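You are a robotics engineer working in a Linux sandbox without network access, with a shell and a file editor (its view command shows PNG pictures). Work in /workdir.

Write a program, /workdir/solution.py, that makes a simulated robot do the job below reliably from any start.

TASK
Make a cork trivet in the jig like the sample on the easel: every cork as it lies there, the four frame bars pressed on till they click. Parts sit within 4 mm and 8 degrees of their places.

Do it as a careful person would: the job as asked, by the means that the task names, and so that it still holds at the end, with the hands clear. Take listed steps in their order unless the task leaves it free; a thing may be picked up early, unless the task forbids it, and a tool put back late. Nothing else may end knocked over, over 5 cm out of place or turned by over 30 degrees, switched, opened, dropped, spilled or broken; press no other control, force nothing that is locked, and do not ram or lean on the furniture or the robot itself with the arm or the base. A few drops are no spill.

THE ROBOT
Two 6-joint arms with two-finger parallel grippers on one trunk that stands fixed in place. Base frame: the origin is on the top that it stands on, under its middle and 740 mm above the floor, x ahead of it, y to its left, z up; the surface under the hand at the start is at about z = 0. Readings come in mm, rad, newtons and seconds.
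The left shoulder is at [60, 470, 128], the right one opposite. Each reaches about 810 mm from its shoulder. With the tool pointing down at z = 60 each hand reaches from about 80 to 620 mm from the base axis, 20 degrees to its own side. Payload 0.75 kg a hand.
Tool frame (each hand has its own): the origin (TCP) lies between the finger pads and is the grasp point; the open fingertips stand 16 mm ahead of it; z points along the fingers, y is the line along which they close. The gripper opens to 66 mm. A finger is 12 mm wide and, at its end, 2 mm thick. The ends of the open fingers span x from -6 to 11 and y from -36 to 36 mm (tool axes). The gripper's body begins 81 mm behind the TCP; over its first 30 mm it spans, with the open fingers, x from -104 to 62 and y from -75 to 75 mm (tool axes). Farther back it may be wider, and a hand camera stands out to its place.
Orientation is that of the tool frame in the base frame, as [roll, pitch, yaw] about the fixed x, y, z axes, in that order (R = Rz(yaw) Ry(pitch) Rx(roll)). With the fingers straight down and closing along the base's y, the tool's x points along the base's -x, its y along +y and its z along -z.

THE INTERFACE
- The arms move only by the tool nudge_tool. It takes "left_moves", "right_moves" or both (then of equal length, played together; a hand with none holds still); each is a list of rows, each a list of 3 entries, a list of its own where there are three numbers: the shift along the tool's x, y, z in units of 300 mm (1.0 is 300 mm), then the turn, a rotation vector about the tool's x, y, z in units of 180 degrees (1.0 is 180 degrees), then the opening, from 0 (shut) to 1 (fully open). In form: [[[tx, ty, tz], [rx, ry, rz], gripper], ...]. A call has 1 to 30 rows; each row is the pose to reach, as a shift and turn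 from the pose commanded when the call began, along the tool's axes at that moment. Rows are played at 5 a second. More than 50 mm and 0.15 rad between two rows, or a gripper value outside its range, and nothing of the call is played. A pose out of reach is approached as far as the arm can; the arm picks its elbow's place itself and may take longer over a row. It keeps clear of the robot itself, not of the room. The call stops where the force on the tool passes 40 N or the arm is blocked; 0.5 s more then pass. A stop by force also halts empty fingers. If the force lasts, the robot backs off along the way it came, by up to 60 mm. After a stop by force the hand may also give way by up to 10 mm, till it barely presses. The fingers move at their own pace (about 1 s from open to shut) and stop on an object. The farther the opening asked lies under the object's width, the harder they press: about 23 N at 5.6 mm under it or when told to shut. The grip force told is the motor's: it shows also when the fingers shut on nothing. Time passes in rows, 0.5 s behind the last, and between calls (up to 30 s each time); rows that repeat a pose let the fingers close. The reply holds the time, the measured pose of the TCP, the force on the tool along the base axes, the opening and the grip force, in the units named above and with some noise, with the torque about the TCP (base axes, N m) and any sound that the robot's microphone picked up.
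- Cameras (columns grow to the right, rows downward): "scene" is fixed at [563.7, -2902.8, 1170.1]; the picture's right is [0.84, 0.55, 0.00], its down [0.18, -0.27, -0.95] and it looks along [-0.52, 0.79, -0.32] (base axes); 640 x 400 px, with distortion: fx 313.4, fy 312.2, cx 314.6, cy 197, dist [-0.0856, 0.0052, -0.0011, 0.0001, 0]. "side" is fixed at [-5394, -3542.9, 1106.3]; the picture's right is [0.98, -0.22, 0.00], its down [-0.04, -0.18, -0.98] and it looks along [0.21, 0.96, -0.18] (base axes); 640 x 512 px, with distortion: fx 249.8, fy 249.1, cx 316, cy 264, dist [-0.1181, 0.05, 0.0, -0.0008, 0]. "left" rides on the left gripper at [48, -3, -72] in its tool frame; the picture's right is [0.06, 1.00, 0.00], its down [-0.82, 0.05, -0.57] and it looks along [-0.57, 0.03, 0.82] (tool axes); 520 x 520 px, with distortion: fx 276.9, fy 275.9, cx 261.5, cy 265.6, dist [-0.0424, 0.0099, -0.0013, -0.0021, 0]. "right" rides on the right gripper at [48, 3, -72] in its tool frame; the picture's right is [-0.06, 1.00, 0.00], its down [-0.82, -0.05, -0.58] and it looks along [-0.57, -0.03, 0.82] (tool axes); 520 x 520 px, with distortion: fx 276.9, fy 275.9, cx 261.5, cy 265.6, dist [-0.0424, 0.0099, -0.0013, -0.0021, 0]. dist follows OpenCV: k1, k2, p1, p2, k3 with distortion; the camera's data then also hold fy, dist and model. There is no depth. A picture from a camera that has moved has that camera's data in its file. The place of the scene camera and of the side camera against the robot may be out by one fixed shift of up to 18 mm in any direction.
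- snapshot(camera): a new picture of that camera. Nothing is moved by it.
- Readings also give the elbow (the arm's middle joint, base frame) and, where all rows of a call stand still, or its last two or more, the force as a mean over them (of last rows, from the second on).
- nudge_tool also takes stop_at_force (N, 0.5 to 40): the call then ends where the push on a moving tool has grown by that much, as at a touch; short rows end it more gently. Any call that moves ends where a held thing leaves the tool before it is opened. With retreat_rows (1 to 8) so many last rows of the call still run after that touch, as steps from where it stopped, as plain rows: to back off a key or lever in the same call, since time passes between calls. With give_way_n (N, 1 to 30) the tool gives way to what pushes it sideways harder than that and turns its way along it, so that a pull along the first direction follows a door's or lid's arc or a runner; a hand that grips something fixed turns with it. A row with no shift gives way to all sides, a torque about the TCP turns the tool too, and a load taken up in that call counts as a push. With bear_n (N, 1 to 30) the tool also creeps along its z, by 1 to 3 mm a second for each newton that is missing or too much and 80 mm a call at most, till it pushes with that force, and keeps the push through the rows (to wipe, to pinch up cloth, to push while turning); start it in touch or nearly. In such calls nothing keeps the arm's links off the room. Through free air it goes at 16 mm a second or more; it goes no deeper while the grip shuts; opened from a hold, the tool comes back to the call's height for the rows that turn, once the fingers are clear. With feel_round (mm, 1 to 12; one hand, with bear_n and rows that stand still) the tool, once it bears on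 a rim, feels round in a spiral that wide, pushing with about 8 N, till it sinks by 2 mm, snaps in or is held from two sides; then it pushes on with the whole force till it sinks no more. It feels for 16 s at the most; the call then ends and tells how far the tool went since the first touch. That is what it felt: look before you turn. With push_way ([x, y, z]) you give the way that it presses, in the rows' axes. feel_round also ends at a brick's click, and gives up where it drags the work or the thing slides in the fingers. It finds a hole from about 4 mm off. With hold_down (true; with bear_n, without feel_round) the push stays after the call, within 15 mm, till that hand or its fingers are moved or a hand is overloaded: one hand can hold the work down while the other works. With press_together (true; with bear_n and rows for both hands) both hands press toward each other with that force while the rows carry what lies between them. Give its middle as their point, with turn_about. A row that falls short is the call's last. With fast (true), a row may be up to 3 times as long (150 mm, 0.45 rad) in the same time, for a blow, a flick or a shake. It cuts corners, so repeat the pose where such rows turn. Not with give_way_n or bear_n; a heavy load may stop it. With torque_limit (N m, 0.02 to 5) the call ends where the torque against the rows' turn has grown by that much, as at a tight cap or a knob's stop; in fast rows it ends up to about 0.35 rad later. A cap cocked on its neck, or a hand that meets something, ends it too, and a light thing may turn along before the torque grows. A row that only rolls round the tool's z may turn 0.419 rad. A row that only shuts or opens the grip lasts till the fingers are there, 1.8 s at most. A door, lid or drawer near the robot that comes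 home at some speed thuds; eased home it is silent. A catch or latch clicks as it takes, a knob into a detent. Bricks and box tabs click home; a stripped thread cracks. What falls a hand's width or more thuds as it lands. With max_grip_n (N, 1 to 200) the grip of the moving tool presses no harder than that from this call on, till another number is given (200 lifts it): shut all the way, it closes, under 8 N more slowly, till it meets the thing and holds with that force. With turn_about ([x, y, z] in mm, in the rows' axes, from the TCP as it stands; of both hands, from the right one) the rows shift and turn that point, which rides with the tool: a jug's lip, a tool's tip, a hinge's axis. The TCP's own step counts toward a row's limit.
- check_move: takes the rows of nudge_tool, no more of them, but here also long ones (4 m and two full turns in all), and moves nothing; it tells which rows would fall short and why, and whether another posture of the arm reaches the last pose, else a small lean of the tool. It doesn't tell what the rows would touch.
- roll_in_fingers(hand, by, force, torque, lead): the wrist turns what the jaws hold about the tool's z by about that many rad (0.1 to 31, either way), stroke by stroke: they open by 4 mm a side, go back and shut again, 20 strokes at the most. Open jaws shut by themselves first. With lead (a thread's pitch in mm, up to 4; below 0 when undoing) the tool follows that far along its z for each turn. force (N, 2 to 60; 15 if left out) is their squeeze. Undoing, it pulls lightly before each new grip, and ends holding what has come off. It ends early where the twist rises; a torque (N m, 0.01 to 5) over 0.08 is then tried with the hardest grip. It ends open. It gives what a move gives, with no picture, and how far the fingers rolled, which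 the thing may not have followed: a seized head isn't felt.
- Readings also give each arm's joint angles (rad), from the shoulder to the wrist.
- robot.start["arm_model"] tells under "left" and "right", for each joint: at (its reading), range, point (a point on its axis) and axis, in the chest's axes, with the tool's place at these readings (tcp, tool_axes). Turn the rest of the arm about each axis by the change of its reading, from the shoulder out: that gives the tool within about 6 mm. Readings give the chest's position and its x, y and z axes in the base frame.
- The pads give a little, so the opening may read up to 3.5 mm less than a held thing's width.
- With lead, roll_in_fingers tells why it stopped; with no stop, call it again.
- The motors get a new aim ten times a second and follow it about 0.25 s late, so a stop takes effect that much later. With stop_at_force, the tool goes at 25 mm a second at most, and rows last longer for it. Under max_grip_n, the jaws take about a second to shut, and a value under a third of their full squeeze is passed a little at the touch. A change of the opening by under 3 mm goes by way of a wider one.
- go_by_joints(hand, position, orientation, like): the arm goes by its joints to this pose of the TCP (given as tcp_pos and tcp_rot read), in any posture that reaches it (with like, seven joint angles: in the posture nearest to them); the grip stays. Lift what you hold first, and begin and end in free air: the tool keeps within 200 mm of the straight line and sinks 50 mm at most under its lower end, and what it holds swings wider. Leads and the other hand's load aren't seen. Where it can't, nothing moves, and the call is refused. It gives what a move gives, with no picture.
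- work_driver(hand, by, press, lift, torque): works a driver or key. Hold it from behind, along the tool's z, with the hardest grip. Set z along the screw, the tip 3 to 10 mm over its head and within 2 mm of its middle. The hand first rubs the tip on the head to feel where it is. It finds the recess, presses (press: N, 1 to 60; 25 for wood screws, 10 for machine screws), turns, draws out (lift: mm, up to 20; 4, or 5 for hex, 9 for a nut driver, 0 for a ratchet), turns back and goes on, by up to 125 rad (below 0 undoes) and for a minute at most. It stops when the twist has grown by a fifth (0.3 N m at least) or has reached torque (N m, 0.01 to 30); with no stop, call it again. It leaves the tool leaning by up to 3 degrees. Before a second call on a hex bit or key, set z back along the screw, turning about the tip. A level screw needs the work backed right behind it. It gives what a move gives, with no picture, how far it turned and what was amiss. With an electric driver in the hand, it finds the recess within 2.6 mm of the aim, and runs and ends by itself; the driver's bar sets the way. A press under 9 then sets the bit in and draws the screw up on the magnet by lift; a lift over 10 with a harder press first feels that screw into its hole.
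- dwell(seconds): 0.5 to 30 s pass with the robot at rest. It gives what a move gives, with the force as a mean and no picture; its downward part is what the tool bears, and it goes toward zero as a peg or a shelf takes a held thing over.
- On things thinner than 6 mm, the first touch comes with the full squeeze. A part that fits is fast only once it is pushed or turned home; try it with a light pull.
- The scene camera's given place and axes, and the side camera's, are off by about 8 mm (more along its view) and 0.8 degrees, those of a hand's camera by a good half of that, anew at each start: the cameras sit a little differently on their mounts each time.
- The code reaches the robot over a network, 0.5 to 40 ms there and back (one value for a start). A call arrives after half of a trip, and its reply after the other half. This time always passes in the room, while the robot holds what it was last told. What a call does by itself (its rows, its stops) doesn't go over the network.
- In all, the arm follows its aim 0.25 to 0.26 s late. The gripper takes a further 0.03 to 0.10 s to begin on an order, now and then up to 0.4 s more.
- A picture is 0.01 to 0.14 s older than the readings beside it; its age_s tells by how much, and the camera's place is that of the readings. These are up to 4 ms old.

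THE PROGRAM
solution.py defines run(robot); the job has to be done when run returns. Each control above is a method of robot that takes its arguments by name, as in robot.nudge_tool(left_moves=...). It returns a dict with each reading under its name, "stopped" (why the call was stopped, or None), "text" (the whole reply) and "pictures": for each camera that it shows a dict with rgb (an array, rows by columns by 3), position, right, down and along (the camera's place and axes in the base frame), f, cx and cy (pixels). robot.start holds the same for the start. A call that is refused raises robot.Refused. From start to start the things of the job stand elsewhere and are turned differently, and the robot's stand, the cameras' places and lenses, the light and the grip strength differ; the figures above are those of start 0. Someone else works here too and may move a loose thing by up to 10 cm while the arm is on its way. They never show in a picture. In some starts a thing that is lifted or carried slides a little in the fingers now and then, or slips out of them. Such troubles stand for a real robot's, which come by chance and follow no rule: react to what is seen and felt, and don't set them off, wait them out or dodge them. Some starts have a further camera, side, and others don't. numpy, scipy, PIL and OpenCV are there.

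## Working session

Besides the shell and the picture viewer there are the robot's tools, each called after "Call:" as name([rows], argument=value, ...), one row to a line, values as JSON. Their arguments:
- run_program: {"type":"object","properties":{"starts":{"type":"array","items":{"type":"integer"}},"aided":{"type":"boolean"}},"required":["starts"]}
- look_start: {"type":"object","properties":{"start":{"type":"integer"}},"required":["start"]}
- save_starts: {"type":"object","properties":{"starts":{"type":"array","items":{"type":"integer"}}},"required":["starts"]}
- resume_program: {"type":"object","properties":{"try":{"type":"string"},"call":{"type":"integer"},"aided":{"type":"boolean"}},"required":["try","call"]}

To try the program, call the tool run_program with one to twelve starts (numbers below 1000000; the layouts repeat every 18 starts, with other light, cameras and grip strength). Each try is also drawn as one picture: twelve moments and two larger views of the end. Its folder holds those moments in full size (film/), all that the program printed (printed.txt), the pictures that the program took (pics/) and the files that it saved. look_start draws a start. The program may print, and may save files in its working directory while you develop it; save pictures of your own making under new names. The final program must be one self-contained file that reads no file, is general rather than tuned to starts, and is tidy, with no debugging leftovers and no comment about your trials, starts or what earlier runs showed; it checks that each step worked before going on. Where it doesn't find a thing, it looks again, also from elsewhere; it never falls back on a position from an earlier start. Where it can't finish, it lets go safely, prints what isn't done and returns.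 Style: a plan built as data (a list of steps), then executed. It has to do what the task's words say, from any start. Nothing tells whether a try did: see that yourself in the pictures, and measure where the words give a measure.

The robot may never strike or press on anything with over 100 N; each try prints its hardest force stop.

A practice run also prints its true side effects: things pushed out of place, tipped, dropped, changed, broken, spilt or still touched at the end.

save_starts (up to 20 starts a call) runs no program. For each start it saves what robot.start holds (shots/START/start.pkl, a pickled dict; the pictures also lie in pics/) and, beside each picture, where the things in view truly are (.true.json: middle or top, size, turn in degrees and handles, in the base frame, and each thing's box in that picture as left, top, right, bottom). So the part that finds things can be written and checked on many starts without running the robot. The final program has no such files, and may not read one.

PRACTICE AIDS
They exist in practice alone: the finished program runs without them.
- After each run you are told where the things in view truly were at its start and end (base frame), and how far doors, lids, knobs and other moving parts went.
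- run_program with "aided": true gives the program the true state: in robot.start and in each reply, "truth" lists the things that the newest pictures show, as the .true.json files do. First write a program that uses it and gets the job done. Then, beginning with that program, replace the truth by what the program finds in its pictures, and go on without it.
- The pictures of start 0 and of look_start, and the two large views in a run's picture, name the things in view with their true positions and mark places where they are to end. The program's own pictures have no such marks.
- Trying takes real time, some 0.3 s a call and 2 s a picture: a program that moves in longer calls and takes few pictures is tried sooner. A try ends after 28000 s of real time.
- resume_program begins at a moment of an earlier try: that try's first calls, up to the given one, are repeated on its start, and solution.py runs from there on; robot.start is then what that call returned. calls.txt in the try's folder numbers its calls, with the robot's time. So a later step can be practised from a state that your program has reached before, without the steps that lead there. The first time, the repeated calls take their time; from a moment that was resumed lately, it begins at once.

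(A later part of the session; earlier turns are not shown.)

```bash
cd /workdir; cat src/p6_search.py src/p7_closeups.py
```

```text
# ---------------------------------------------------------------------------- finding things

CORKS, BARS = ("pale", "red"), ("long", "short")
CORK_RADIUS, CORK_HALF, CORK_RING = 12.0, 22.0, 16.8
CAP_RADIUS, HOLE_RADIUS = 12.2, 3.6
PEG_PLACE = {"long": 58.0, "short": 36.0}
HALF_SIZE = {"pale": (12, 22, 12), "red": (12, 22, 12), "gold": (13, 13, 13.5), "long": (78, 9, 8), "short": (59.5, 9, 8)}
REST_HEIGHT = {"pale": 18.0, "red": 18.0, "gold": 13.5, "long": 8.0, "short": 8.0}
LIKELY = 0.55                           # the score above which a part is believed
# The corks' places on the board, quarter by quarter from the outer to the inner groove.
# A cork's axis is the y of its frame, and here it points out to the frame bar; so does a bar's y.
GROOVES = [quarter @ shift(across, 37, 20) for quarter in QUARTERS for across in (47.6, 22.8, -1.9)]
BAR_PLACES = [quarter @ shift(69, 0, 16) @ turn(z=-np.pi / 2) for quarter in QUARTERS]
GOLD_PLACE = planar(0, 0, np.pi / 4, 21.5)


@dataclass(eq=False)
class Part:
    """A cork or a frame bar. The fingers close along the y of its frame."""
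    kind: str
    pose: np.ndarray
    score: float = 1.0                  # how well the pictures bear it out
    astray: bool = False                # whether it has fallen and may lie aslant or on other things

    @property
    def place(self):
        return self.pose[:3, 3]

    @property
    def width(self):
        return 2 * HALF_SIZE[self.kind][1]

    @property
    def rough(self):
        """Whether it is a fallen bar, of which only the axis is known."""
        return self.astray and self.kind in BARS

    @property
    def opening(self):
        """How wide the fingers open to take it."""
        return self.width + (17 if self.rough else 11)

    def corners(self, margin=0.0):
        return apply(self.pose, box_points(*[[-half - margin, half + margin] for half in HALF_SIZE[self.kind]]))

    def covers(self, points, margin):
        return np.all(np.abs(apply(inverse(self.pose), points)[..., :2]) < np.add(HALF_SIZE[self.kind][:2], margin), -1)

    def overlaps(self, other):
        return self.covers(other.place, 7) or other.covers(self.place, 7)


class TopView:
    """The colours that some pictures show on level planes over a part of the table."""

    def __init__(self, pictures, low, high, step, hidden=None):
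        self.pictures, self.step = pictures, step
        self.places = grid(np.arange(low[0], high[0], step), np.arange(low[1], high[1], step), [0])[:, :, 0]
        self.maps, self.seen = {}, [picture.colours["seen"].copy() for picture in pictures]
        for picture, seen in zip(pictures, self.seen):
            if hidden is not None:
                cover(seen, picture, hidden)

    def map(self, colour, heights):
        """How surely each place has this colour at all of these heights. Near and steep views count most."""
        if (colour, heights) not in self.maps:
            total, weights = np.zeros(self.places.shape[:2]), 1e-30
            for picture, seen in zip(self.pictures, self.seen):
                pixels, eye = [picture.project(self.places + [0, 0, z]) for z in heights], picture.pose[:3, 3]
                value, weight = (np.min([sample(mask, at) for at in pixels], axis=0) for mask in (picture.colours[colour], seen))
                weight = weight * eye[2] ** 2 / norm(self.places - eye) ** 4
                total, weights = total + value * weight, weights + weight
            self.maps[colour, heights] = (total / weights).astype(np.float32)
        return self.maps[colour, heights]

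    def at(self, values, points):
        """A map's values at these points."""
        return sample(values, (points - self.places[0, 0])[..., 1::-1] / self.step)

    def score(self, pattern, yaw):
        """How well a pattern of (weight, colour, heights, points) fits at each place."""
        score = 0
        for weight, colour, heights, points in pattern:
            cells = np.round(apply(turn(z=yaw), points)[:, :2] / self.step).astype(int)
            half = np.abs(cells).max()
            kernel = np.zeros((2 * half + 1,) * 2, np.float32)
            np.add.at(kernel, tuple((cells + half).T), weight / len(cells))
            score = score + cv2.filter2D(self.map(colour, heights), -1, kernel, borderType=cv2.BORDER_CONSTANT)
        return score

    def search(self, pattern, yaws, least):
        """The score and pose of each place where the pattern fits best locally, the best first."""
        best, best_yaw = np.full((2, *self.places.shape[:2]), -1, np.float32)
        for yaw in yaws:
            score = cv2.GaussianBlur(self.score(pattern, yaw), (0, 0), 0.8)
            best, best_yaw = np.maximum(best, score), np.where(score > best, yaw, best_yaw)
        peaks = np.argwhere((best > least) & (best >= cv2.dilate(best, np.ones((7, 7)))))
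        found = [(best[i, j], planar(*self.places[i, j, :2], best_yaw[i, j])) for i, j in peaks]
        return sorted(found, key=lambda hit: -hit[0])


def cover(mask, picture, corners):
    """Blanks out what a convex thing with these corners hides in a picture."""
    pairs = np.array(list(itertools.combinations(corners, 2)))
    pixels = picture.project(pairs[:, :1] + np.linspace(0, 1, 12)[:, None] * (pairs[:, 1:] - pairs[:, :1]))
    pixels = pixels[pixels[..., 0] > -999]
    if len(pixels) > 2:
        cv2.fillConvexPoly(mask, cv2.convexHull(pixels.astype(np.int32)), 0)


def strips(xs, ys):
    """Points filling a rectangle and its mirror images."""
    points = box_points(np.arange(xs[0], xs[1] + 0.1), np.arange(ys[0], ys[1] + 0.1), [0])
    return np.vstack([points * [sx, sy, 1] for sx in (-1, 1) for sy in (-1, 1)])


def ring(inner, outer):
    points = strips((0, outer), (0, outer))
    return points[(norm(points) >= inner) & (norm(points) <= outer)]


def cork_pattern(colour):
    return [(1, colour, (11, 21), strips((0, 9), (0, 19))),
            (-0.5, colour, (11, 21), strips((14, 20), (0, 19))), (-0.5, colour, (11, 21), strips((0, 9), (25, 31)))]


def bar_pattern(half):
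    return [(0.3, "brown", (2, 14), strips((0, half - 4), (0, 6))), (0.1, "warm", (2, 14), strips((0, half - 16), (0, 6))),
            (0.3, "warm", (2, 14), strips((half - 16, half - 4), (0, 6))), (0.3, "table", (8,), strips((0, half), (15, 22))),
            (-0.9, "warm", (2, 14), strips((0, half), (13, 20))), (-0.5, "cork", (14,), strips((0, half - 4), (0, 6))),
            (-0.5, "warm", (2, 14), strips((half + 3, half + 15), (0, 6)))]


def sample_frame(easel):
    return easel @ shift(z=SAMPLE_HEIGHT) @ turn(y=-SAMPLE_LEAN)


def easel_pattern():
    """Level strips of the label, the sample's frame bars and its corks."""
    pattern = []
    for weight, colour, up, out, across in [
            (0.15, "white", 95, 0, (0, 85)), (0.15, "white", 127, 0, (0, 85)), (0.1, "brown", 69, 24, (0, 75)),
            (0.1, "brown", -69, 24, (0, 75)), (0.1, "cork", 30, 30, (0, 55)), (0.1, "cork", -30, 30, (0, 55)),
            (0.15, "brown", 30, 24, (64, 74)), (0.15, "brown", -30, 24, (64, 74)),
            (-0.3, "white", 111, 0, (98, 115)), (-0.2, "white", 82, 0, (0, 85))]:
        x, _, z = apply(sample_frame(np.eye(4)), [up, 0, out])
        pattern.append((weight, colour, (round(z),), strips((0, 1), across) + [x, 0, 0]))
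    return pattern


PATTERNS = {
    "pale": cork_pattern("pale"), "red": cork_pattern("red"),
    "long": bar_pattern(HALF_SIZE["long"][0]), "short": bar_pattern(HALF_SIZE["short"][0]),
    "gold": [(0.6, "warm", (4, 24), ring(0, 10)), (0.6, "gold", (25,), ring(0, 10)), (-0.9, "warm", (4, 24), ring(16, 24))]}
EASEL_CORNERS = np.vstack([box_points([-78, 102], [-100, 100], [0]), box_points([-78], [-100, 100], [45]),
                           box_points([10], [-100, 100], [180]), box_points([75, 102], [-100, 100], [202])])


def find_easel(pictures):
    """The easel's pose, from a coarse search before the robot and then a fine one."""
    pose = planar(500, 0, 0)
    for reach, step, turns in (((350, 500), 6, range(-60, 61, 6)), (150, 2, range(-8, 9))):
        view = TopView(pictures, pose[:2, 3] - reach, pose[:2, 3] + reach, step)
        hits = view.search(easel_pattern(), yaw_of(pose) + np.radians(turns), 0.45)
        if not hits:
            raise Trouble("the sample is not to be seen")
        pose = hits[0][1]
    return pose


def read_sample(pictures, easel):
    """The colour of the cork in each groove of the sample, or None where that is not plain."""
    votes = np.zeros((len(GROOVES), 3))
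    for picture in pictures:
        frame = sample_frame(easel)
        if unit(picture.pose[:3, 3] - frame[:3, 3]) @ frame[:3, 2] > 0.7:
            pixels = picture.project([apply(frame @ groove, box_points([-4, 0, 4], [-10, -5, 0, 5, 10], [10]))
                                      for groove in GROOVES])
            votes += np.transpose([sample(picture.colours[name], pixels).mean(1) for name in ("pale", "red", "seen")])
    return [None if max(pale, red) < max(0.5, 0.5 * seen) else "pale" if pale > red else "red" for pale, red, seen in votes]


def read_pegs(pictures, board):
    """The kind of bar for each side of the board: the pegs of a long one stand farther apart."""
    choices, votes = [BARS * 2, BARS[::-1] * 2], np.zeros(2)
    for picture in pictures:
        blue = np.log(picture.rgb[..., 2] + 20)
        busy = norm(np.dstack(np.gradient(blue))) * picture.colours["seen"] * picture.colours["warm"]
        for k, kinds in enumerate(choices):
            pegs = [apply(board @ place @ shift(s * PEG_PLACE[kind]), box_points(*[range(-3, 4)] * 3))
                    for kind, place in zip(kinds, BAR_PLACES) for s in (-1, 1)]
            votes[k] += sample(busy, picture.project(pegs)).sum()
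    LOG("pegs", votes)  # dev
    return choices[votes.argmax()]


def find_table(pictures, middle, hidden):
    """How far the table goes ahead and to each side, and which of these edges have a wall."""
    view = TopView(pictures, middle - [300, 850], middle + [650, 850], 6, hidden)
    edges, walls = [], []
    for way in np.array([(1, 0), (0, 1), (0, -1)]):
        out, along = view.places[..., :2] @ way, (view.places[..., :2] - middle) @ way[::-1]
        band, axis = np.abs(along) < (450 if way[0] else 220), int(way[0] != 0)
        table, wall, seen = ((view.map(name, (0,)) * band).sum(axis) for name in ("table", "wall", "seen"))
        out = out.mean(axis)
        table_end = out[table > np.maximum(0.3 * seen, 8)].max()
        beyond = (out > table_end + 10) & (out < table_end + 80)
        edges.append((way, table_end))
        if wall[beyond].sum() >= 0.7 * seen[beyond].sum():
            walls.append(edges[-1])
    return edges, walls


def find_parts(view, kinds, least):
    """The parts of these kinds that score at least this much in a top view, the best first."""
    found, kept = [], []
    for kind in kinds:
        ends = box_points([-HALF_SIZE[kind][0] - 8, HALF_SIZE[kind][0] + 8], [0], [0])
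        for score, pose in view.search(PATTERNS[kind], [0.0] if kind == "gold" else np.radians(np.arange(0, 180, 6)), least):
            if kind in BARS and view.at(view.map("seen", (8,)), apply(pose, ends)).min() < 0.5:
                score = min(score, LIKELY)      # its length is not certain
            found.append(Part(kind, raised(pose, REST_HEIGHT[kind]), score))
    for part in sorted(found, key=lambda part: -part.score):
        if not any(part.overlaps(other) for other in kept):
            kept.append(part)
    return kept


# ---------------------------------------------------------------------------- measuring parts

def arc(centre, first, second, radius, span, outward, kind, count):
    """Edge rows along a circle's arc about its first axis; a number for outward means along the radius."""
    angles = np.linspace(-span, span, count)[:, None]
    radial = np.cos(angles) * first + np.sin(angles) * second
    tangent = np.cos(angles) * second - np.sin(angles) * first
    outward = outward * radial if np.isscalar(outward) else np.tile(outward, (count, 1))
    return np.c_[centre + radius * radial, tangent, outward, np.full(count, kind)]


def cork_outline(eye):
    """A lying cork's sides (kinds 0 and 1), the rims of its ends (2 and 3) and its two dark rings (4 and 5)."""
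    flat = eye * [1, 0, 1]
    towards, cosine = unit(flat), min(CORK_RADIUS / norm(flat), 0.9)
    sideways = np.cross([0, 1, 0], towards)
    edges = []
    for k, s in enumerate((-1, 1)):
        normal, along = cosine * towards + s * np.sqrt(1 - cosine ** 2) * sideways, np.array([0, s, 0])
        edges += [edge(CORK_RADIUS * normal - 20 * along, CORK_RADIUS * normal + 20 * along, normal, k, 1.5),
                  arc(CORK_HALF * along, towards, sideways, CORK_RADIUS - 0.5, 1.0, along, 2 + k, 10),
                  arc((CORK_RING - 1) * along, towards, sideways, CORK_RADIUS, 0.9, along, 4 + k, 12),
                  arc((CORK_RING + 1) * along, towards, sideways, CORK_RADIUS, 0.9, -along, 4 + k, 12)]
    return np.vstack(edges)


def gold_outline(eye):
    """The near (kind 0) and the far rim (1) of the gold cap."""
    towards = unit(eye * [1, 1, 0])
    sideways = np.cross([0, 0, 1], towards)
    return np.vstack([arc([0, 0, 11.5], s * towards, sideways, CAP_RADIUS, 1.45, 1, k, 24) for k, s in enumerate((1, -1))])


def holes(kind):
    """The middles of a bar's two holes, on its top."""
    return box_points([-PEG_PLACE[kind], PEG_PLACE[kind]], [0], [HALF_SIZE[kind][2]])


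def bar_outline(kind, eye):
    """A bar's silhouette along its sides (kinds 0 and 1) and across its ends (2 and 3), and its holes (4 and 5).

    An end that faces the eye is left out, as its upper and lower edge are easily mixed up.
    """
    x, y, z = HALF_SIZE[kind]
    edges = []
    for k, s in enumerate((-1, 1)):
        side = -z if s * eye[1] > y else z
        edges += [edge((2 - x, s * y, side), (x - 2, s * y, side), (0, s, 0), k, 2.5),
                  arc(holes(kind)[k], np.eye(3)[0], np.eye(3)[1], HOLE_RADIUS, 3.0, -1, 4 + k, 24)]
        if s * eye[0] < x:
            edges.append(edge((s * x, 1.5 - y, z), (s * x, y - 1.5, z), (s, 0, 0), 2 + k, 1.2))
    return np.vstack(edges)


def contrast(inside, outside, step):
    """The strength of a step: its change of hue, and a little of its change of brightness."""
    change = step / (inside + outside + 20)
    brightness = change.mean(-1)
    return norm(change - brightness[..., None]) + 0.3 * np.abs(brightness)


def judge_pale(inside, outside, step, kinds):
    red, green, blue = np.moveaxis(inside, -1, 0)
    strength = np.where(kinds < 4, contrast(inside, outside, step), -0.3 * step[..., 0] / (red + outside[..., 0]))
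    return strength, (green > 0.6 * red) & (green < 1.12 * red) & (blue < 0.97 * green) & (strength > 0.012)


def judge_red(inside, outside, step, kinds):
    change = step / (inside + outside + 20)
    strength = change[..., 1] - (change[..., 0] + change[..., 2]) / 2
    return strength, (inside[..., 2] > 0.9 * inside[..., 1]) & (inside[..., 1] < 0.75 * inside[..., 0]) & (strength > 0.02)


def judge_gold(inside, outside, step, kinds):
    change = step / (inside + outside + 20)
    strength = change[..., 2] - change[..., :2].mean(-1)
    return strength, (inside[..., 2] < 0.55 * inside[..., 1]) & (strength > 0.02)


def judge_bar(inside, outside, step, kinds):
    red, green, blue = np.moveaxis(inside, -1, 0)
    strength = contrast(inside, outside, step)
    return strength, (green > 0.42 * red) & (green < 0.85 * red) & (blue < 1.02 * green) & (strength > 0.03)


OUTLINES = dict(pale=cork_outline, red=cork_outline, gold=gold_outline,
                long=partial(bar_outline, "long"), short=partial(bar_outline, "short"))
JUDGES = dict(pale=judge_pale, red=judge_red, gold=judge_gold, long=judge_bar, short=judge_bar)


def sureness(kind, fit):
    """By how much the edges found exceed the least share that tells this kind of part."""
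    if kind in BARS:
        return min(fit.share(0, 1) - 0.4, fit.share(4, 5) - 0.62)
    return min(fit.share(k) for k in ((4, 5) if kind in CORKS else (0, 1))) - 0.4


def measure(picture, kind, guesses, doubt, without=()):
    """A part's pose in the camera's frame, near one of the guessed ones; None if it is not there."""
    def outline(eye):
        edges = OUTLINES[kind](eye)
        return edges[~np.isin(edges[:, 9], without)]

    fits = []
    for guess in guesses:
        fits.append(fit_edges(picture, guess, outline, JUDGES[kind], doubt, (7, 4, 2)))
        if fits[-1].share(*range(6)) > 0.75 and sureness(kind, fits[-1]) > 0.2:
            break
    best = max(fits, key=lambda fit: fit.matched.sum() * (1 + 9 * (sureness(kind, fit) > 0)))
    LOG("  measure", kind, len(fits), np.array([best.share(k) if k in best.kinds else np.nan for k in range(6)]), to_twist(inverse(guesses[0]) @ best.pose))  # dev
    return best.pose if sureness(kind, best) > 0 else None


def measure_lying(picture, part, ways=((0, 0), (4, 0), (-4, 0), (0, 4), (0, -4))):
    """The exact pose of a part that was seen lying about here, or None. A stray cork may lie aslant."""
    if part.kind in CORKS:
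        doubt, ways = [3, 3, 3, 0.1 if part.astray else 1e-3, 1e-3, 0.1], ways + ((0, 0, -6),) * (not part.astray)
    else:
        doubt = [3, 3, 1.5, 1e-3, 1e-3, 0.1 if part.kind in BARS else 1e-3]
    guesses = [inverse(picture.pose) @ part.pose @ shift(*way) for way in ways]
    pose = measure(picture, part.kind, guesses, doubt)
    return None if pose is None else picture.pose @ pose


def measure_held(picture, load):
    """The pose of the held part in the fingertips' frame, or None if it is not seen there."""
    tips = inverse(picture.arm.mount()) @ TIPS
    slid = [shift(x, 0, z) @ load.pose for x, z in ((0, 0), (4, 0), (-4, 0), (0, 4), (9, 0), (-9, 0))]
    if load.kind in BARS:
        slid += [turn(y=pitch) @ pose for pose in slid[:3] for pitch in (0.12, -0.12, 0.25, -0.25)]
    doubt = [3, 0.7, 2, 0.02, 0.08, 0.02] if load.kind in BARS else [3, 0.7, 1.5, 1e-3, 1e-3, 1e-3]
    pose = measure(picture, load.kind, [tips @ pose for pose in slid], doubt, (2, 3) * (load.kind in CORKS))
    if pose is not None and load.kind in BARS:      # if the holes show where they did, the bar has not slid
        before, now = (picture.pixels(apply(seen, holes(load.kind))) for seen in (tips @ load.pose, pose))
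        if norm(now - before).max() < 1.0:
            return load.pose
    return None if pose is None else inverse(tips) @ pose


def measure_board(picture, guess, bars, doubt=1.0):
    """The pose of the board with these bars on it, as a close picture shows it: it has play in the jig."""
    clear, load = 1 - picture.fingers, picture.arm.load
    if load is not None:
        cover(clear, picture, apply(picture.arm.pose, load.corners(1.5)))
    fit = fit_edges(picture, inverse(picture.pose) @ guess, partial(board_outline, bars=bars, jig=False), judge_board,
                    doubt * np.array([2, 2, 1.2, 0.006, 0.006, 0.008]), (3 + 6 * doubt, 4, 2), clear)
    LOG("  board", fit.count(0), fit.count(1), to_twist(inverse(guess) @ picture.pose @ fit.pose), np.diag(fit.information)[:2] ** 0.5)  # dev
    return picture.pose @ fit.pose if fit.matched.sum() >= 15 else guess


def measure_seated(picture, kind, place):
    """The pose of a cork that should be at this place on the board, or None if it is not about there."""
    if kind in CORKS:
        doubt, ways, without = [0.5, 3, 0.7, 1e-3, 1e-3, 0.03], [(0, y) for y in (0, 4, -4)], range(4)
    else:
        doubt, ways, without = [1.5, 1.5, 1.5, 1e-3, 1e-3, 1e-3], [(0, 0)], ()
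    pose = measure(picture, kind, [inverse(picture.pose) @ place @ shift(*way) for way in ways], doubt, without)
    return None if pose is None else picture.pose @ pose


def pegs_showing(picture, kind, place):
    """For each hole of a bar at about this place, whether the pale top of a peg shows in the brown."""
    spots = holes(kind)[:, None, None] + box_points(range(-6, 7), range(-2, 3), [0])[:, None]
    peg, bar = (sample(picture.rgb + 1, picture.project(apply(place, spots + points)), np.nan)
                for points in (ring(0, 1.5), ring(5, 7)))
    dim, bright = np.percentile(bar[..., 1], [10, 90], axis=-1)
    brown = np.median(bar[..., 1] / bar[..., 0], axis=-1) < 0.8
    return np.any(brown & (dim > 0.5 * bright) & (np.median(peg[..., 1], axis=-1) > 1.35 * bright), axis=1)
```

```bash
cd /workdir; cat src/p7s_strays.py src/p8_plans.py src/dev.py
```

```text
# ---------------------------------------------------------------------------- parts that have fallen

def stray_pattern(kind, z):
    """How a cork with its middle at this height looks from above, whatever lies round it."""
    if kind == "gold":
        return [(1, "gold", (z + 11,), ring(0, 10))]
    body, rings = strips((0, 7), (0, 13)), strips((0, 5), (CORK_RING - 0.5, CORK_RING + 0.5))
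    return [(0.5, kind, (z + 11,), body), (0.7, "dark", (z + 11,), rings), (-0.7, "dark", (z + 11,), body)]


def find_stray_cork(view, kind, known):
    """A cork of this kind in a view, at any height, that is not among the known parts; or None."""
    yaws = [0.0] if kind == "gold" else np.radians(np.arange(0, 180, 6))
    hits = [Part(kind, raised(pose, z), score, True) for z in range(int(HALF_SIZE[kind][2]), 46, 5)
            for score, pose in view.search(stray_pattern(kind, z), yaws, 0.55)]
    for hit in sorted(hits, key=lambda hit: -hit.score)[:40]:
        if any(other.kind == kind and norm(other.place - hit.place) < 10 for other in known):
            continue
        poses = [pose for picture in view.pictures if (pose := measure_lying(picture, hit, ((0, 0),))) is not None]
        for a, b in itertools.combinations(poses, 2):
            if norm((a - b)[:3, 3]) < 4 and all(norm(other.place - a[:3, 3]) > 10 for other in known):
                return Part(kind, a, astray=True)
    return None


def bar_layers(picture, seen):
    """For each pixel: its brightness, its hue, how brown it is and whether it may be used."""
    red, green, blue = np.moveaxis(picture.rgb + 5, -1, 0)
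    g, b = green / red, blue / green
    brown = np.clip(np.min([0.82 - g, g - 0.42, 0.97 - b, b - 0.45], axis=0) / 0.07, 0, 1)
    return np.dstack([np.log(red), np.log(g ** 3 * b), brown, seen]).astype(np.float32)


def bar_likeness(layers, half, guesses, strictness):
    """How well pictures bear out bars at rows of x, y, z, yaw and pitch, however rolled.

    Seven stretches of each are marked for being evenly brown and standing out on both sides,
    and its two ends for standing out. The stricter the marking, the more the worst mark counts.
    """
    def step(a, b):
        return np.minimum(np.abs(a - b)[..., :2].sum(-1) / 0.35, 1)

    middle, yaw, pitch = guesses[:, :3], guesses[:, 3], guesses[:, 4]
    axis = np.c_[np.cos(yaw) * np.cos(pitch), np.sin(yaw) * np.cos(pitch), np.sin(pitch)]
    stations = np.r_[-half - 7, 1 - half, np.linspace(7 - half, half - 7, 7), half - 1, half + 7]
    along, across = np.meshgrid(stations / half, np.array([-14, -11, -7, -4, 4, 7, 11, 14]) / 14, indexing="ij")
    corners = list(itertools.product((-1, 1), repeat=2))
    blend = np.stack([(1 + a * along) * (1 + b * across) / 4 for a, b in corners], -1).astype(np.float32)
    total = weights = 0
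    for picture, layer in layers:
        side = unit(np.cross(axis, picture.pose[:3, 3] - middle))
        pixels = picture.project(np.stack([middle + a * half * axis + b * 14 * side for a, b in corners], 1))
        patch = sample(layer, blend @ pixels[:, None].astype(np.float32))
        body, spine = patch[:, 2:-2], patch[:, :, 3:5]
        sides = np.minimum(*(step(flank[:, :, :2], flank[:, :, 2:4]).mean(-1) for flank in (body, body[:, :, ::-1])))
        uneven = step(spine[:, 2:-2], spine[:, np.r_[3:9, 7]]).mean(-1)
        ends = step(spine[:, [0, -1]], spine[:, [2, -3]]).mean(-1) * spine[..., 2][:, [1, -2]].mean(-1)
        seen = spine[..., 3].min(-1)[:, np.r_[2:9, 0, 10]]
        total = total + seen * np.c_[body[:, :, 2:6, 2].mean(-1) * (0.3 + 0.7 * sides) - 0.25 * uneven, ends]
        weights = weights + seen
    wary, trusting = ((total + unseen * np.maximum(2 - weights, 0)) / np.maximum(weights, 2) for unseen in (0.4, 0.7))
    return (1 - strictness) * wary.mean(1) + strictness * trusting.min(1)


def find_stray_bar(view, kind, known):
    """A bar of this kind in a view, lying in any way, that is not among the known parts; or None.

    Random guesses are marked, and the best are varied by less and less.
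    """
    half, dice = HALF_SIZE[kind][0], np.random.default_rng(len(known))
    layers = [(picture, bar_layers(picture, seen)) for picture, seen in zip(view.pictures, view.seen)]

    def scores(rows, strictness):
        rows[:, 2] = np.maximum(rows[:, 2], 8)
        rows[:, 4] = np.clip(rows[:, 4], (7 - rows[:, 2]) / half, (rows[:, 2] - 7) / half)
        taken = sum(other.covers(rows[:, :3], 3) & (np.abs(wrap(rows[:, 3] - yaw_of(other.pose), np.pi)) < 0.15)
                    for other in known if other.kind in BARS)
        batches = np.array_split(rows, len(rows) // 2000 + 1)
        return np.concatenate([bar_likeness(layers, half, batch, strictness) for batch in batches]) - taken

    def scatter(rows, spread, count):
        rows = np.repeat(rows[:, None], count, axis=1)
        along, across, up, yaw, pitch = np.moveaxis(dice.normal(size=rows.shape) * [16, 4, 6, 0.07, 0.12], -1, 0)
        way = (along + 1j * across) * np.exp(1j * rows[..., 3])
        rows[:, 1:] += spread * np.stack([way.real, way.imag, up + along * rows[..., 4], yaw, pitch], -1)[:, 1:]
        return rows

    guesses = dice.uniform([*view.places[0, 0, :2], -4, 0, -0.5], [*view.places[-1, -1, :2], 44, np.pi, 0.5], (100000, 5))
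    marks = scores(guesses, 0)
    for count, spread in ((1000, 1), (500, 0.8), (250, 0.6), (120, 0.45), (60, 0.3), (30, 0.2), (20, 0.15)):
        tries = scatter(guesses[np.argsort(-marks)[:count]], spread, 20)
        marks = scores(tries.reshape(-1, 5), 0.4 * (spread < 0.5)).reshape(count, 20)
        guesses, marks = tries[np.arange(count), marks.argmax(1)], marks.max(1)
    cloud = scatter(guesses[[marks.argmax()]], 0.5, 4000)[0]
    weights = np.exp(40 * scores(cloud, 0))
    x, y, z, yaw, pitch = weights @ cloud / weights.sum()
    LOG("  stray bar", kind, marks.max(), np.array([x, y, z, yaw, pitch]))  # dev
    return Part(kind, planar(x, y, yaw, z) @ turn(y=-pitch), marks.max(), True) if marks.max() > 0.74 else None


# ---------------------------------------------------------------------------- choosing grips

HOVER = 48.0
TILTS = (0, 0.15, -0.15, 0.3, -0.3, 0.45, -0.45, 0.6, -0.6)
LEANS = (0, 0.12, -0.12, 0.24, -0.24, 0.36, -0.36)
STEEP_LEANS = (0.41, -0.41, 0.46, -0.46)
HALF_TURNS = (np.eye(4), turn(z=np.pi))
# A bar is held near its top and off its middle, where a cork's round side leaves room for a finger.
BAR_GRIP = shift(-30, 0, -0.5)
TIPPING = 0.83                          # leant this far, a bar that lay on its side falls flat
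AWKWARD, CRAMPED = 2.0, 20.0            # efforts: one that is worth a detour, and one for a last resort


@dataclass
class Move:
    """How one arm takes a part to a goal."""
    cost: float
    arm: Arm
    part: Part
    grip: np.ndarray                    # the fingertips' pose on the part as it lies
    held: np.ndarray                    # the part's pose in the fingers once they are shut
    goal: np.ndarray
    final: bool

    @property
    def taking(self):
        return self.part.pose @ self.grip


def alike(kind, pose, turns):
    """The poses in which a part looks the same as in this one."""
    rolls = TILTS if kind in CORKS else (0,)
    return [pose @ spin @ turn(y=roll) for spin in turns for roll in rolls]


def ways_to_lie(kind, pose):
    return alike(kind, pose, [turn(z=k * np.pi / 6) for k in range(12)] if kind == "gold" else HALF_TURNS)


def ways_to_sit(kind, pose):
    return alike(kind, pose, QUARTERS if kind == "gold" else HALF_TURNS if kind in CORKS else HALF_TURNS[:1])


@cache
def grips(kind):
    """The fingertips' poses in a part's frame.

    A bar has four sets: in the second the camera sees only a part of it, and the last two, by
    its end, only serve to fetch it nearer.
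    """
    if kind in CORKS:
        return [DOWN @ shift(z=3)]
    by_end = shift(14 - HALF_SIZE[kind][0], 0, -0.5)
    places = [shift(z=4)] if kind == "gold" else [place @ half for place in (BAR_GRIP, by_end) for half in HALF_TURNS]
    return [place @ DOWN @ turn(y=tilt) for place in places for tilt in TILTS]


def fingertips(hand, opening):
    return apply(hand, box_points([-5, 5], [-opening / 2 - 2, opening / 2 + 2], [0]))


def angle_between(a, b):
    return norm(to_twist(inverse(a) @ b)[3:])


class Planner:
    """Finds the arm and the grip for a move, and a spot to stop at where one move will not do.

    Ways to take or to put a part are dicts: for an arm and the number of a grip, they give
    the least effort and the hand's pose that has it.
    """

    def __init__(self, room, things):
        self.room, self.things = room, things
        self.failures = []              # the arms and poses at which something went wrong

    def effort(self, arm, pose, opening, floor=TALLEST_PART):
        """How awkward it is to come down on this pose of the hand; infinite where it cannot be done."""
        room = self.room.room_at(arm, pose, 0.02, opening, floor)
        if room > 0:
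            room = min(room, self.room.room_at(arm, raised(pose, HOVER), 0.02))
        if room <= 0:
            return np.inf
        q = arm.joints_for(pose)
        failures = sum(arm is other and norm((pose - failed)[:2, 3]) < 20 and angle_between(pose, failed) < 0.25
                       for other, failed in self.failures)
        tightness = max(0, 1 - room / 25) + (room <= 6) * (CRAMPED + 0.2 * (6 - room))
        return 4 * (1 + pose[2, 2]) + tightness + 1.5 * max(0, 1 - q[2]) + 0.03 * abs(q[5]) + 0.7 * failures

    def effort_to_take(self, arm, part, hand):
        """The effort of a pose at which the open fingers must also miss the table and the other parts."""
        hand = raised(hand, max(0, HALF_SIZE[part.kind][2] - part.place[2]))    # the arm's errors can make it seem sunk
        fingers = fingertips(hand, part.opening)
        effort = self.effort(arm, hand, part.opening) if fingers[:, 2].min() > 1 else np.inf
        if np.isfinite(effort):
            depths = [(other.place[2] + HALF_SIZE[other.kind][2] - fingers[:, 2]) * other.covers(fingers, 1)
                      for other in self.things() if other is not part and norm(other.place - hand[:3, 3]) < 110]
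            effort += 0.4 * np.max(depths, initial=0)
        return effort

    def takes(self, part, keys, leans=LEANS, most=CRAMPED):
        """The ways to take a part. Where the hand must lean sideways, the pads square the part up."""
        ways, holds = {}, grips(part.kind)
        for (arm, k), lean in itertools.product(keys, leans):
            if ways.get((arm, k), [most])[0] > 0.5 + 3 * abs(lean):
                for pose in ways_to_lie(part.kind, part.pose):
                    hand = pose @ holds[k] @ turn(x=lean)
                    hand = raised(hand, np.clip(2 - fingertips(hand, part.opening)[:, 2].min(), 0, 3))
                    effort = self.effort_to_take(arm, part, hand) + 3 * abs(lean)
                    if effort < ways.get((arm, k), [most])[0]:
                        ways[arm, k] = effort, hand
        return ways

    def puts(self, kind, poses, keys):
        ways, holds = {}, grips(kind)
        for (arm, k), pose in itertools.product(keys, poses):
            effort = self.effort(arm, pose @ holds[k], Part(kind, pose).opening) + 0.6 * (k // len(TILTS))
            if effort < ways.get((arm, k), [CRAMPED])[0]:
                ways[arm, k] = effort, pose @ holds[k]
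        return ways

    @staticmethod
    def join(part, takes, puts, final):
        """The best move from these ways to take and to put, or None."""
        moves = []
        for arm, k in [key for key in takes if key in puts]:
            (to_take, taking), (to_put, putting), held = takes[arm, k], puts[arm, k], inverse(grips(part.kind)[k])
            moves.append(Move(to_take + to_put * (1.5 if final else 1), arm, part, inverse(part.pose) @ taking, held, putting @ held, final))
        return min(moves, key=lambda move: move.cost, default=None)

    def first_move(self, part, goal, free_spots):
        """The move that takes a part to its goal or, failing that, to a spot from which it can get there."""
        kind = part.kind
        keys = list(itertools.product(self.room.arms, range(len(grips(kind)))))
        puts = self.puts(kind, ways_to_sit(kind, goal), [key for key in keys if key[1] < 2 * len(TILTS)])
        move = None if part.rough else self.join(part, self.takes(part, puts, LEANS[:3]), puts, True)
        if move is not None and move.cost < AWKWARD:
            return move
        takes = self.takes(part, keys) or self.takes(part, keys, LEANS + STEEP_LEANS, np.inf)

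        def awkwardness(spot):
            reach = [min(abs(norm(arm.shoulder[:2] - spot[:2, 3]) - 420) for arm, _ in ways) for ways in (takes, puts)]
            return 3 * max(reach) + norm(spot[:2, 3] - part.place[:2]) + norm(spot[:2, 3] - goal[:2, 3])

        options = [] if move is None else [(move.cost - 1.0, move)]
        for spot in sorted(free_spots(kind), key=awkwardness)[:400] if takes and puts else []:
            there = Part(kind, spot)
            onward = self.join(there, self.takes(there, puts, [0]), puts, True)
            first = onward and self.join(part, takes, self.puts(kind, alike(kind, spot, HALF_TURNS), takes), False)
            if first:
                options.append((first.cost + onward.cost, first))
            if len(options) >= 8:
                break
        return min(options, key=lambda option: option[0], default=(0, None))[1]

    def nearest_spot(self, arm, spots):
        """The nearest of these spots at which the arm can lay down its load as it holds it."""
        for spot in sorted(spots, key=lambda spot: norm((spot - arm.pose)[:2, 3])):
            for pose in alike(arm.load.kind, spot, HALF_TURNS):
                if self.effort(arm, pose @ inverse(arm.load.pose), FULL_OPENING) < AWKWARD:
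                    return pose
        raise Trouble("there is no room to lay the part down")

    def tipping_spot(self, arm, spots):
        """The nearest pose at these spots in which the arm can stand its bar on an edge, or None."""
        for spot in sorted(spots, key=lambda spot: norm((spot - arm.pose)[:2, 3]))[:600]:
            for half, lean in itertools.product(HALF_TURNS, (TIPPING, -TIPPING)):
                pose = raised(spot, 3) @ half @ turn(x=lean)
                hand = pose @ inverse(arm.load.pose)
                body = apply(hand, BODY_POINTS)
                if self.effort(arm, hand, arm.load.opening, 8) < AWKWARD + 1.5 and not any(
                        other.covers(body[body[:, 2] < TALLEST_PART + 5], 30).any() for other in self.things()):
                    return pose
        return None

    def pressing(self, point, active):
        """The arm and the pose with which to press on a point."""
        poses = [hand_pose(point, k * np.pi / 6, tilt) for k in range(12) for tilt in TILTS[:5]]
        costs = {(arm, k): self.effort(arm, pose, 0) + (0.1 * angle_between(arm.pose, pose) if arm is active else 1)
                 for arm in self.room.arms for k, pose in enumerate(poses)}
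        arm, k = min(costs, key=costs.get)
        if np.isinf(costs[arm, k]):
            raise Trouble("neither arm can press there")
        return arm, poses[k]


# ---- development only
import pickle as _pickle, traceback as _tb, time as _time
class Recorder:
    def __init__(s,robot): s._r=robot; s.start=robot.start; s.Refused=robot.Refused; s.calls=[]; s.notes=[]; s.log=[]; s.truth=robot.start.get('truth'); s.clock=0
    def __getattr__(s,name):
        def call(**kw):
            try: r=getattr(s._r,name)(**kw)
            except s.Refused as e: s.calls.append((name,kw,('refused',str(e)))); LOG('REFUSED',name,str(e)[:200]); raise
            keep={k:v for k,v in r.items() if k!='pictures'}
            keep['pictures']={c:{a:(b if a!='rgb' else cv2.imencode('.png',b)[1]) for a,b in p.items()} for c,p in r.get('pictures',{}).items()}
            s.calls.append((name,kw,keep)); s.truth=r.get('truth',s.truth); s.clock=r.get('clock',s.clock)
            if r.get('stopped'): LOG('STOPPED',r['stopped'][:200])
            for l in (r.get('text') or '').splitlines():
                if any(w in l for w in ('sound','heard','leant','click','thud')): LOG('TEXT',l[:200])
            return r
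        return call
    def save(s):
        _pickle.dump(dict(start={k:v for k,v in s.start.items() if k!='pictures'},calls=s.calls,notes=s.notes),open('rec.pkl','wb'))
        open('log.txt','w').write('\n'.join(s.log)+'\n')
def LOG(*a):
    REC.log.append(f'[{len(REC.calls)-1} {REC.clock:.0f}s] '+' '.join(f'{x:.2f}' if isinstance(x,(float,np.floating)) else str(x) for x in a))
def NOTE(tag,**k): REC.notes.append(dict(call=len(REC.calls)-1,tag=tag,**k))
def run(robot):
    global REC
    REC=Recorder(robot); np.set_printoptions(precision=2,suppress=True,linewidth=200); t=_time.time()
    try: dev_main(REC)
    except Exception: print(_tb.format_exc()[-1200:])
    finally: LOG('real',_time.time()-t,'cpu',_time.process_time()); REC.save()
```

```bash
cd /workdir; sed -n 1,320p src/p9_job.py
```

```text
# ---------------------------------------------------------------------------- the job

MOST_TRIES = 5
ON_PEGS = 12.5                          # a bar less high than this over its seat has the pegs in its holes
ON_ITS_SIDE = 15.7                      # a bar that feels narrower than this is held by its top and bottom


@dataclass(eq=False)
class Step:
    """One thing to do: a method of the job and, for most, a kind of part and its pose on the board."""
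    action: str
    name: str
    kind: str = None
    place: np.ndarray = None
    after: "Step" = None                # a step without which this one makes no sense
    done: bool = False
    tries: int = 0

    @property
    def due(self):
        return not self.done and self.tries < MOST_TRIES and (self.after is None or self.after.done)


def make_plan(colours, bars):
    """The corks, the inner ones last so that the fingers have room; then the frame, the short bars first."""
    quarters, sides = ("far left", "near left", "near right", "far right"), ("far", "left", "near", "right")
    plan = [Step("put", f"laying the {row} cork of the {quarters[k]} quarter", colours[3 * k + n], GROOVES[3 * k + n])
            for n, row in ((1, "middle"), (0, "outer"), (2, "inner")) for k in range(4)]
    plan += [Step("put", "standing the gold-capped cork", "gold", GOLD_PLACE), Step("inspect", "checking the corks")]
    order = sorted(range(4), key=lambda k: bars[k] == "long")
    setting = {k: Step("put", f"setting the {sides[k]} bar on its pegs", bars[k], BAR_PLACES[k]) for k in order}
    plan += setting.values()
    plan += [Step("press", f"pressing the {sides[k]} bar home", bars[k], BAR_PLACES[k], setting[k]) for k in order[::-1]]
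    return plan + [Step("inspect", "checking the trivet")]


def sits_well(kind, offset):
    """Whether a cork at this pose, taken from its place, can stay as it is."""
    x, y, z = offset[:3, 3]
    if kind in CORKS:
        return abs(x) < 3 and -1.8 < y < 5.5 and abs(z) < 3 and abs(yaw_of(offset)) < 0.1
    return np.hypot(x, y) < 3.5 and abs(z) < 4


def circling(radius, top, bottom):
    """Offsets that sink from one height to another in six circles, which swell and die away, and sway meanwhile."""
    share = np.r_[np.linspace(0, 1, 52), 1]
    sizes, angles = radius * np.sin(np.pi * share ** 0.8), 12 * np.pi * share
    return [planar(size * np.cos(angle), size * np.sin(angle), size * np.sin(0.62 * angle) / 100, height)
            for size, angle, height in zip(sizes, angles, top + share * (bottom - top))]


class Job:
    def __init__(self, robot):
        self.arms = [Arm(robot, side) for side in ("left", "right")]
        self.calibration = Calibration(self.arms)
        self.room = Room(self.arms)
        self.loose = []                 # the parts last seen lying about
        self.planner = Planner(self.room, self.things)
        self.plan = [Step("get_ready", "finding the jig, the sample and the parts")]
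        self.active = None              # the arm at work; the other one is parked
        self.table = None               # the table's least and greatest x and y
        self.overview = None
        self.sweep = []                 # places that a search may still look at
        self.mishaps = []               # where the hand was when something went wrong
        self.fumbled = set()            # the kinds of part of which one may have fallen
        self.letdowns = []              # parts that a close look did not bear out, in this try of a step

    @property
    def board(self):
        return self.calibration.board

    @property
    def hidden(self):
        return apply(self.room.easel, EASEL_CORNERS)

    @property
    def clicks(self):
        return sum(arm.clicks for arm in self.arms)

    @property
    def seated(self):
        """The steps whose parts are on the board."""
        return [step for step in self.plan if step.action == "put" and step.done]

    @property
    def all_clicked(self):
        return 0 < len(self.bars()) <= self.clicks

    def bars(self, *more):
        """The bars on the board, and those of more steps, in the board's frame."""
        return [Part(step.kind, step.place) for step in self.seated + list(more) if step.kind in BARS]

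    def things(self):
        """All parts whose places are known."""
        return self.loose + [Part(step.kind, self.board @ step.place) for step in self.seated]

    def on_table(self, part):
        return np.all((self.table[0] < part.place[:2]) & (part.place[:2] < self.table[1]))

    def off_board(self, part):
        return np.abs(apply(inverse(self.board), part.place)[:2]).max() > BOARD_HALF + 5

    # ------------------------------------------------------------------------ moving and looking

    def park(self, arm):
        self.room.travel(arm, hand_pose((330, arm.outward * 400, 280)))

    def travel(self, arm, pose):
        if self.active not in (None, arm):
            self.park(self.active)
        self.active = arm
        self.room.travel(arm, pose)

    def pictures_from(self, arm, poses):
        """Pictures from those of these poses that the arm can get to."""
        for pose in poses:
            if pose is not None and self.room.room_at(arm, pose) > 0:
                with suppress(Trouble):
                    arm.grip = 1.0
                    self.travel(arm, pose)
                    yield Picture(arm)

    def pictures_of(self, arm, point, distance, angles):
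        """Pictures of a point with the hand at these yaws (towards its own side) and tilts."""
        return self.pictures_from(arm, (self.room.viewpoint(arm, point, distance, [arm.outward * yaw], tilt)
                                        for yaw, tilt in angles))

    def overhead_pictures(self, arm):
        return self.pictures_from(arm, [hand_pose((290, arm.outward * 240, 490), 0, tilt) @ shift(z=215)
                                        for tilt in (0.5, 0.05, -0.4)])

    def arms_for(self, point):
        """Both arms, the one that is handier for this point first."""
        return sorted(self.arms, key=lambda arm: norm(arm.shoulder[:2] - point[:2]) - 150 * (arm is self.active))

    def looks_at(self, point, distance, angles, count):
        """At most this many pictures of a point, by whichever arm can take them."""
        pictures = (picture for arm in self.arms_for(point) for picture in self.pictures_of(arm, point, distance, angles))
        return itertools.islice(pictures, count)

    # ------------------------------------------------------------------------ getting ready

    def calibrate(self, arm):
        """Looks at the fingers, and at the board from above and from three sides; returns the pictures."""
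        pictures = []
        above = [hand_pose((x, arm.outward * y, 270)) for x, y in ((270, 70), (330, 20), (220, 20), (300, 160))]
        for picture in self.pictures_from(arm, above):
            pictures.append(picture)
            if self.calibration.see_fingers(picture) & self.calibration.see_board(picture):
                break
        if not self.calibration.sightings_by(arm):
            raise Trouble("the board is not to be seen")
        angles = ((-1.5, 0), (-0.7, -0.2), (0.9, 0.1), (0.3, -0.2), (-1.1, 0.2), (0, 0.2), (-2.0, 0))
        for picture in self.pictures_of(arm, self.board[:3, 3], 278, angles):
            pictures.append(picture)
            if self.calibration.see_board(picture) and self.calibration.sightings_by(arm) >= 4:
                return pictures
        raise Trouble("the board is seen from too few sides")

    def get_ready(self, step):
        """Calibrates both arms, maps the table, reads the sample and draws up the rest of the plan."""
        for arm in self.arms:
            with suppress(Trouble):
                arm.slide(raised(arm.pose, max(0, 280 - arm.pose[2, 3])), 30)
            self.park(arm)
        pictures, close = [], []
        for arm in self.arms:
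            pictures += self.overhead_pictures(arm)
            self.calibration.see_fingers(pictures[-2])
            pictures += self.calibrate(arm)
        self.room.easel = find_easel(pictures)
        edges, self.room.walls = find_table(pictures, self.board[:2, 3], self.hidden)
        far, left, right = edges[0][1], edges[1][1], -edges[2][1]
        self.table = (-70, right + 20), (far, left)
        self.sweep = 2 * [np.array([x, y, 0]) for y in np.linspace(right + 150, left - 130, 5) for x in (far - 130, far / 2 - 40, 70)]
        for arm in self.arms[::-1]:
            for picture in self.pictures_of(arm, self.board[:3, 3], 105, ((-0.2, 0.1), (-1.5, 0.1))):
                self.calibration.see_board(picture)
                close.append(picture)
        self.room.easel = find_easel(pictures)
        self.take_stock(pictures)
        self.plan += make_plan(self.read_colours(pictures), read_pegs(close, self.board))
        LOG("plan", "".join(step.kind[0] for step in self.plan if step.kind), self.board[:2, 3], self.room.easel[:2, 3])  # dev

    def read_colours(self, pictures):
        """The sample's colours; while any is in doubt, the hands look at it from before its face."""
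        middle = sample_frame(self.room.easel)[:3, 3]
        angles = [(yaw + np.pi, tilt) for tilt in (0, 0.3) for yaw in (0.4, -0.4)] + [(0, -0.9), (0.4, -0.9)]
        more = self.looks_at(middle, 220, angles, 12)
        while None in (colours := read_sample(pictures, self.room.easel)):
            pictures = pictures + [next(more, None)]
            if pictures[-1] is None:
                raise Trouble("the sample cannot be made out")
        return colours

    # ------------------------------------------------------------------------ keeping track of the parts

    def note(self, view):
        """Notes the parts that a view shows off the board, in place of those noted there before."""
        parts = [part for part in find_parts(view, PATTERNS, 0.48) if self.on_table(part) and self.off_board(part)]
        for part in parts:
            letdowns = sum(other.kind == part.kind and norm((other.place - part.place)[:2]) < 10 for other in self.letdowns)
            part.score = min(part.score, LIKELY) if letdowns else part.score
            known = [other for other in self.loose if other.overlaps(part)]
            rivals = [other for other in known if other.kind != part.kind or other.rough or part.score <= LIKELY]
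            if letdowns < 2 and all(other.score < part.score for other in rivals):
                part.score = max(other.score for other in known + [part])
                self.loose[:] = [other for other in self.loose if other not in known] + [part]
        LOG("  noted", " ".join(f"{p.kind[0]}({p.place[0]:.0f},{p.place[1]:.0f}){100 * p.score:.0f}" for p in parts))  # dev

    def take_stock(self, pictures):
        self.overview = TopView(pictures, *self.table, 3, self.hidden)
        self.note(self.overview)

    def view_around(self, picture, point, reach):
        return TopView([picture], point[:2] - reach, point[:2] + reach, 2.0, self.hidden)

    def needed(self, kind):
        return sum(step.action == "put" and step.kind == kind and not step.done for step in self.plan)

    def likely(self, kind):
        """The parts of this kind that seem to lie about, the surest first."""
        return sorted((part for part in self.loose if part.kind == kind and part.score > LIKELY), key=lambda part: -part.score)

    def missing(self, kind):
        return self.needed(kind) > len(self.likely(kind))

    def surplus(self):
        """Bars that seem to lie about though all of their kind are accounted for: fallen ones look longer or shorter."""
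        return [part for kind in BARS for part in self.likely(kind)[self.needed(kind):]]

    def note_strays(self, pictures, point, kinds):
        """Notes fallen parts round a point, of those kinds that are missing."""
        view = TopView(pictures, point[:2] - 160, point[:2] + 160, 2.0, self.hidden)
        for kind in filter(self.missing, kinds if len(pictures) > 1 else ()):
            known = [part for part in self.things() if part.score > LIKELY and part not in self.surplus()]
            NOTE("strays", kind=kind, q=[p.q for p in pictures], errors=[a.errors.copy() for a in self.arms], point=point, known=[(p.kind, p.pose) for p in known])  # dev
            stray = (find_stray_bar if kind in BARS else find_stray_cork)(view, kind, known)
            if stray is not None and self.on_table(stray):
                self.loose[:] = [part for part in self.loose if part in known or not part.overlaps(stray)] + [stray]
                LOG("  stray", kind, stray.place)  # dev

    def audit(self):
        """Looks over the board, and notes which parts sit in their places and which corks lie astray."""
        middle = self.board[:3, 3]
        angles = ((-0.2, 0.1), (-1.7, 0.1), (1.3, 0.1), (-0.9, 0.1), (0.6, 0.1))
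        pictures = list(self.looks_at(middle, 130, angles, 3))
        steps = [step for step in self.plan if step.action == "put" and not (step.kind in BARS and self.all_clicked)]
        unseen = [step for step in steps if not self.check(step, pictures)]
        for step in steps:
            step.done |= step not in unseen
        self.loose[:] = [part for part in self.loose if part.rough or not part.astray]
        self.note_strays(pictures, middle, CORKS + ("gold",))
        doubtful = [step for step in unseen if step.done]
        if doubtful and not any(part.astray for part in self.loose):      # a stray part may hide others
            for step in doubtful:
                step.done = self.check(step, self.closer_looks(step))
            self.note_strays(pictures, middle, CORKS + ("gold",))
        LOG("  audit", len(self.seated), len(doubtful))  # dev

    def look_at(self, point):
        """Looks at a place from up to four sides, for as long as a part is missing."""
        angles = [(yaw, tilt) for tilt in (-0.15, -0.5) for yaw in (-1.6, 0, 1.6, np.pi)]
        pictures = []
        for picture in self.looks_at(point * [1, 1, 0], 220, angles, 4):
            pictures.append(picture)
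            self.note(self.view_around(picture, point, 220))
            if not any(map(self.missing, PATTERNS)):
                return
        self.note_strays(pictures, point, [kind for kind in BARS if kind in self.fumbled])

    def search(self):
        """Looks bit by bit: where things went wrong, at the whole table, at odd things, at the board, then closer."""
        for point in self.mishaps[::-1][:2]:
            yield self.look_at(point)
        yield self.take_stock([picture for arm in self.arms for picture in self.overhead_pictures(arm)])
        for part in self.surplus()[:3]:
            yield self.look_at(part.place)
        yield self.look_at(self.board[:3, 3])
        yield self.audit()
        while self.sweep:
            yield self.look_at(self.sweep.pop())

    def candidate(self, kind, goal):
        """The nearest part of this kind that is known; where none is, it is searched for."""
        for _ in itertools.chain([None], self.search()):
            parts = [part for part in self.loose if part.kind == kind]
            if parts:
                return min(parts, key=lambda part: (not part.astray, part.score <= LIKELY, norm(part.place - goal[:3, 3])))
        raise Trouble("no such part is to be found")

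    def free_spots(self, kind):
        """Poses on the table with room for such a part and the fingers."""
        view, (x, y, z) = self.overview, HALF_SIZE[kind]
        free = view.map("table", (0,)) > 0.6
        for part in self.loose:
            free &= ~part.covers(view.places, 0)
        room = cv2.distanceTransform(free.astype(np.uint8), cv2.DIST_L2, 3) * view.step
        outline = box_points(np.linspace(-x, x, 5), [-y, y], [0])
        spots = [planar(*place, z) for place in box_points(range(60, 520, 24), range(-400, 401, 24), np.arange(6) * np.pi / 6)]
        gaps = view.at(room, np.array([apply(spot, outline) for spot in spots])).min(1)
        return [spot for spot, gap in zip(spots, gaps) if gap > 24]

    # ------------------------------------------------------------------------ taking

    def sight(self, picture, part):
        """The exact pose of a part that should lie about here, or None."""
        view = self.view_around(picture, part.place, max(HALF_SIZE[part.kind]) + 45)
        guesses = [part]
        for guess in find_parts(view, [part.kind], 0.4):
            if norm((guess.place - part.place)[:2]) < 20 and not part.astray:
                yaw = yaw_of(part.pose) + wrap(yaw_of(guess.pose) - yaw_of(part.pose), np.pi) * (part.kind != "gold")
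                guesses.insert(-1, Part(part.kind, planar(*guess.place[:2], yaw, part.place[2])))
        poses = (measure_lying(picture, guess) for guess in guesses)
        return next((pose for pose in poses if pose is not None), None)

    def approach(self, kind, goal):
        """Brings a hand over a part of this kind, following it if it was moved; returns the move for it."""
        for _ in range(8):
```

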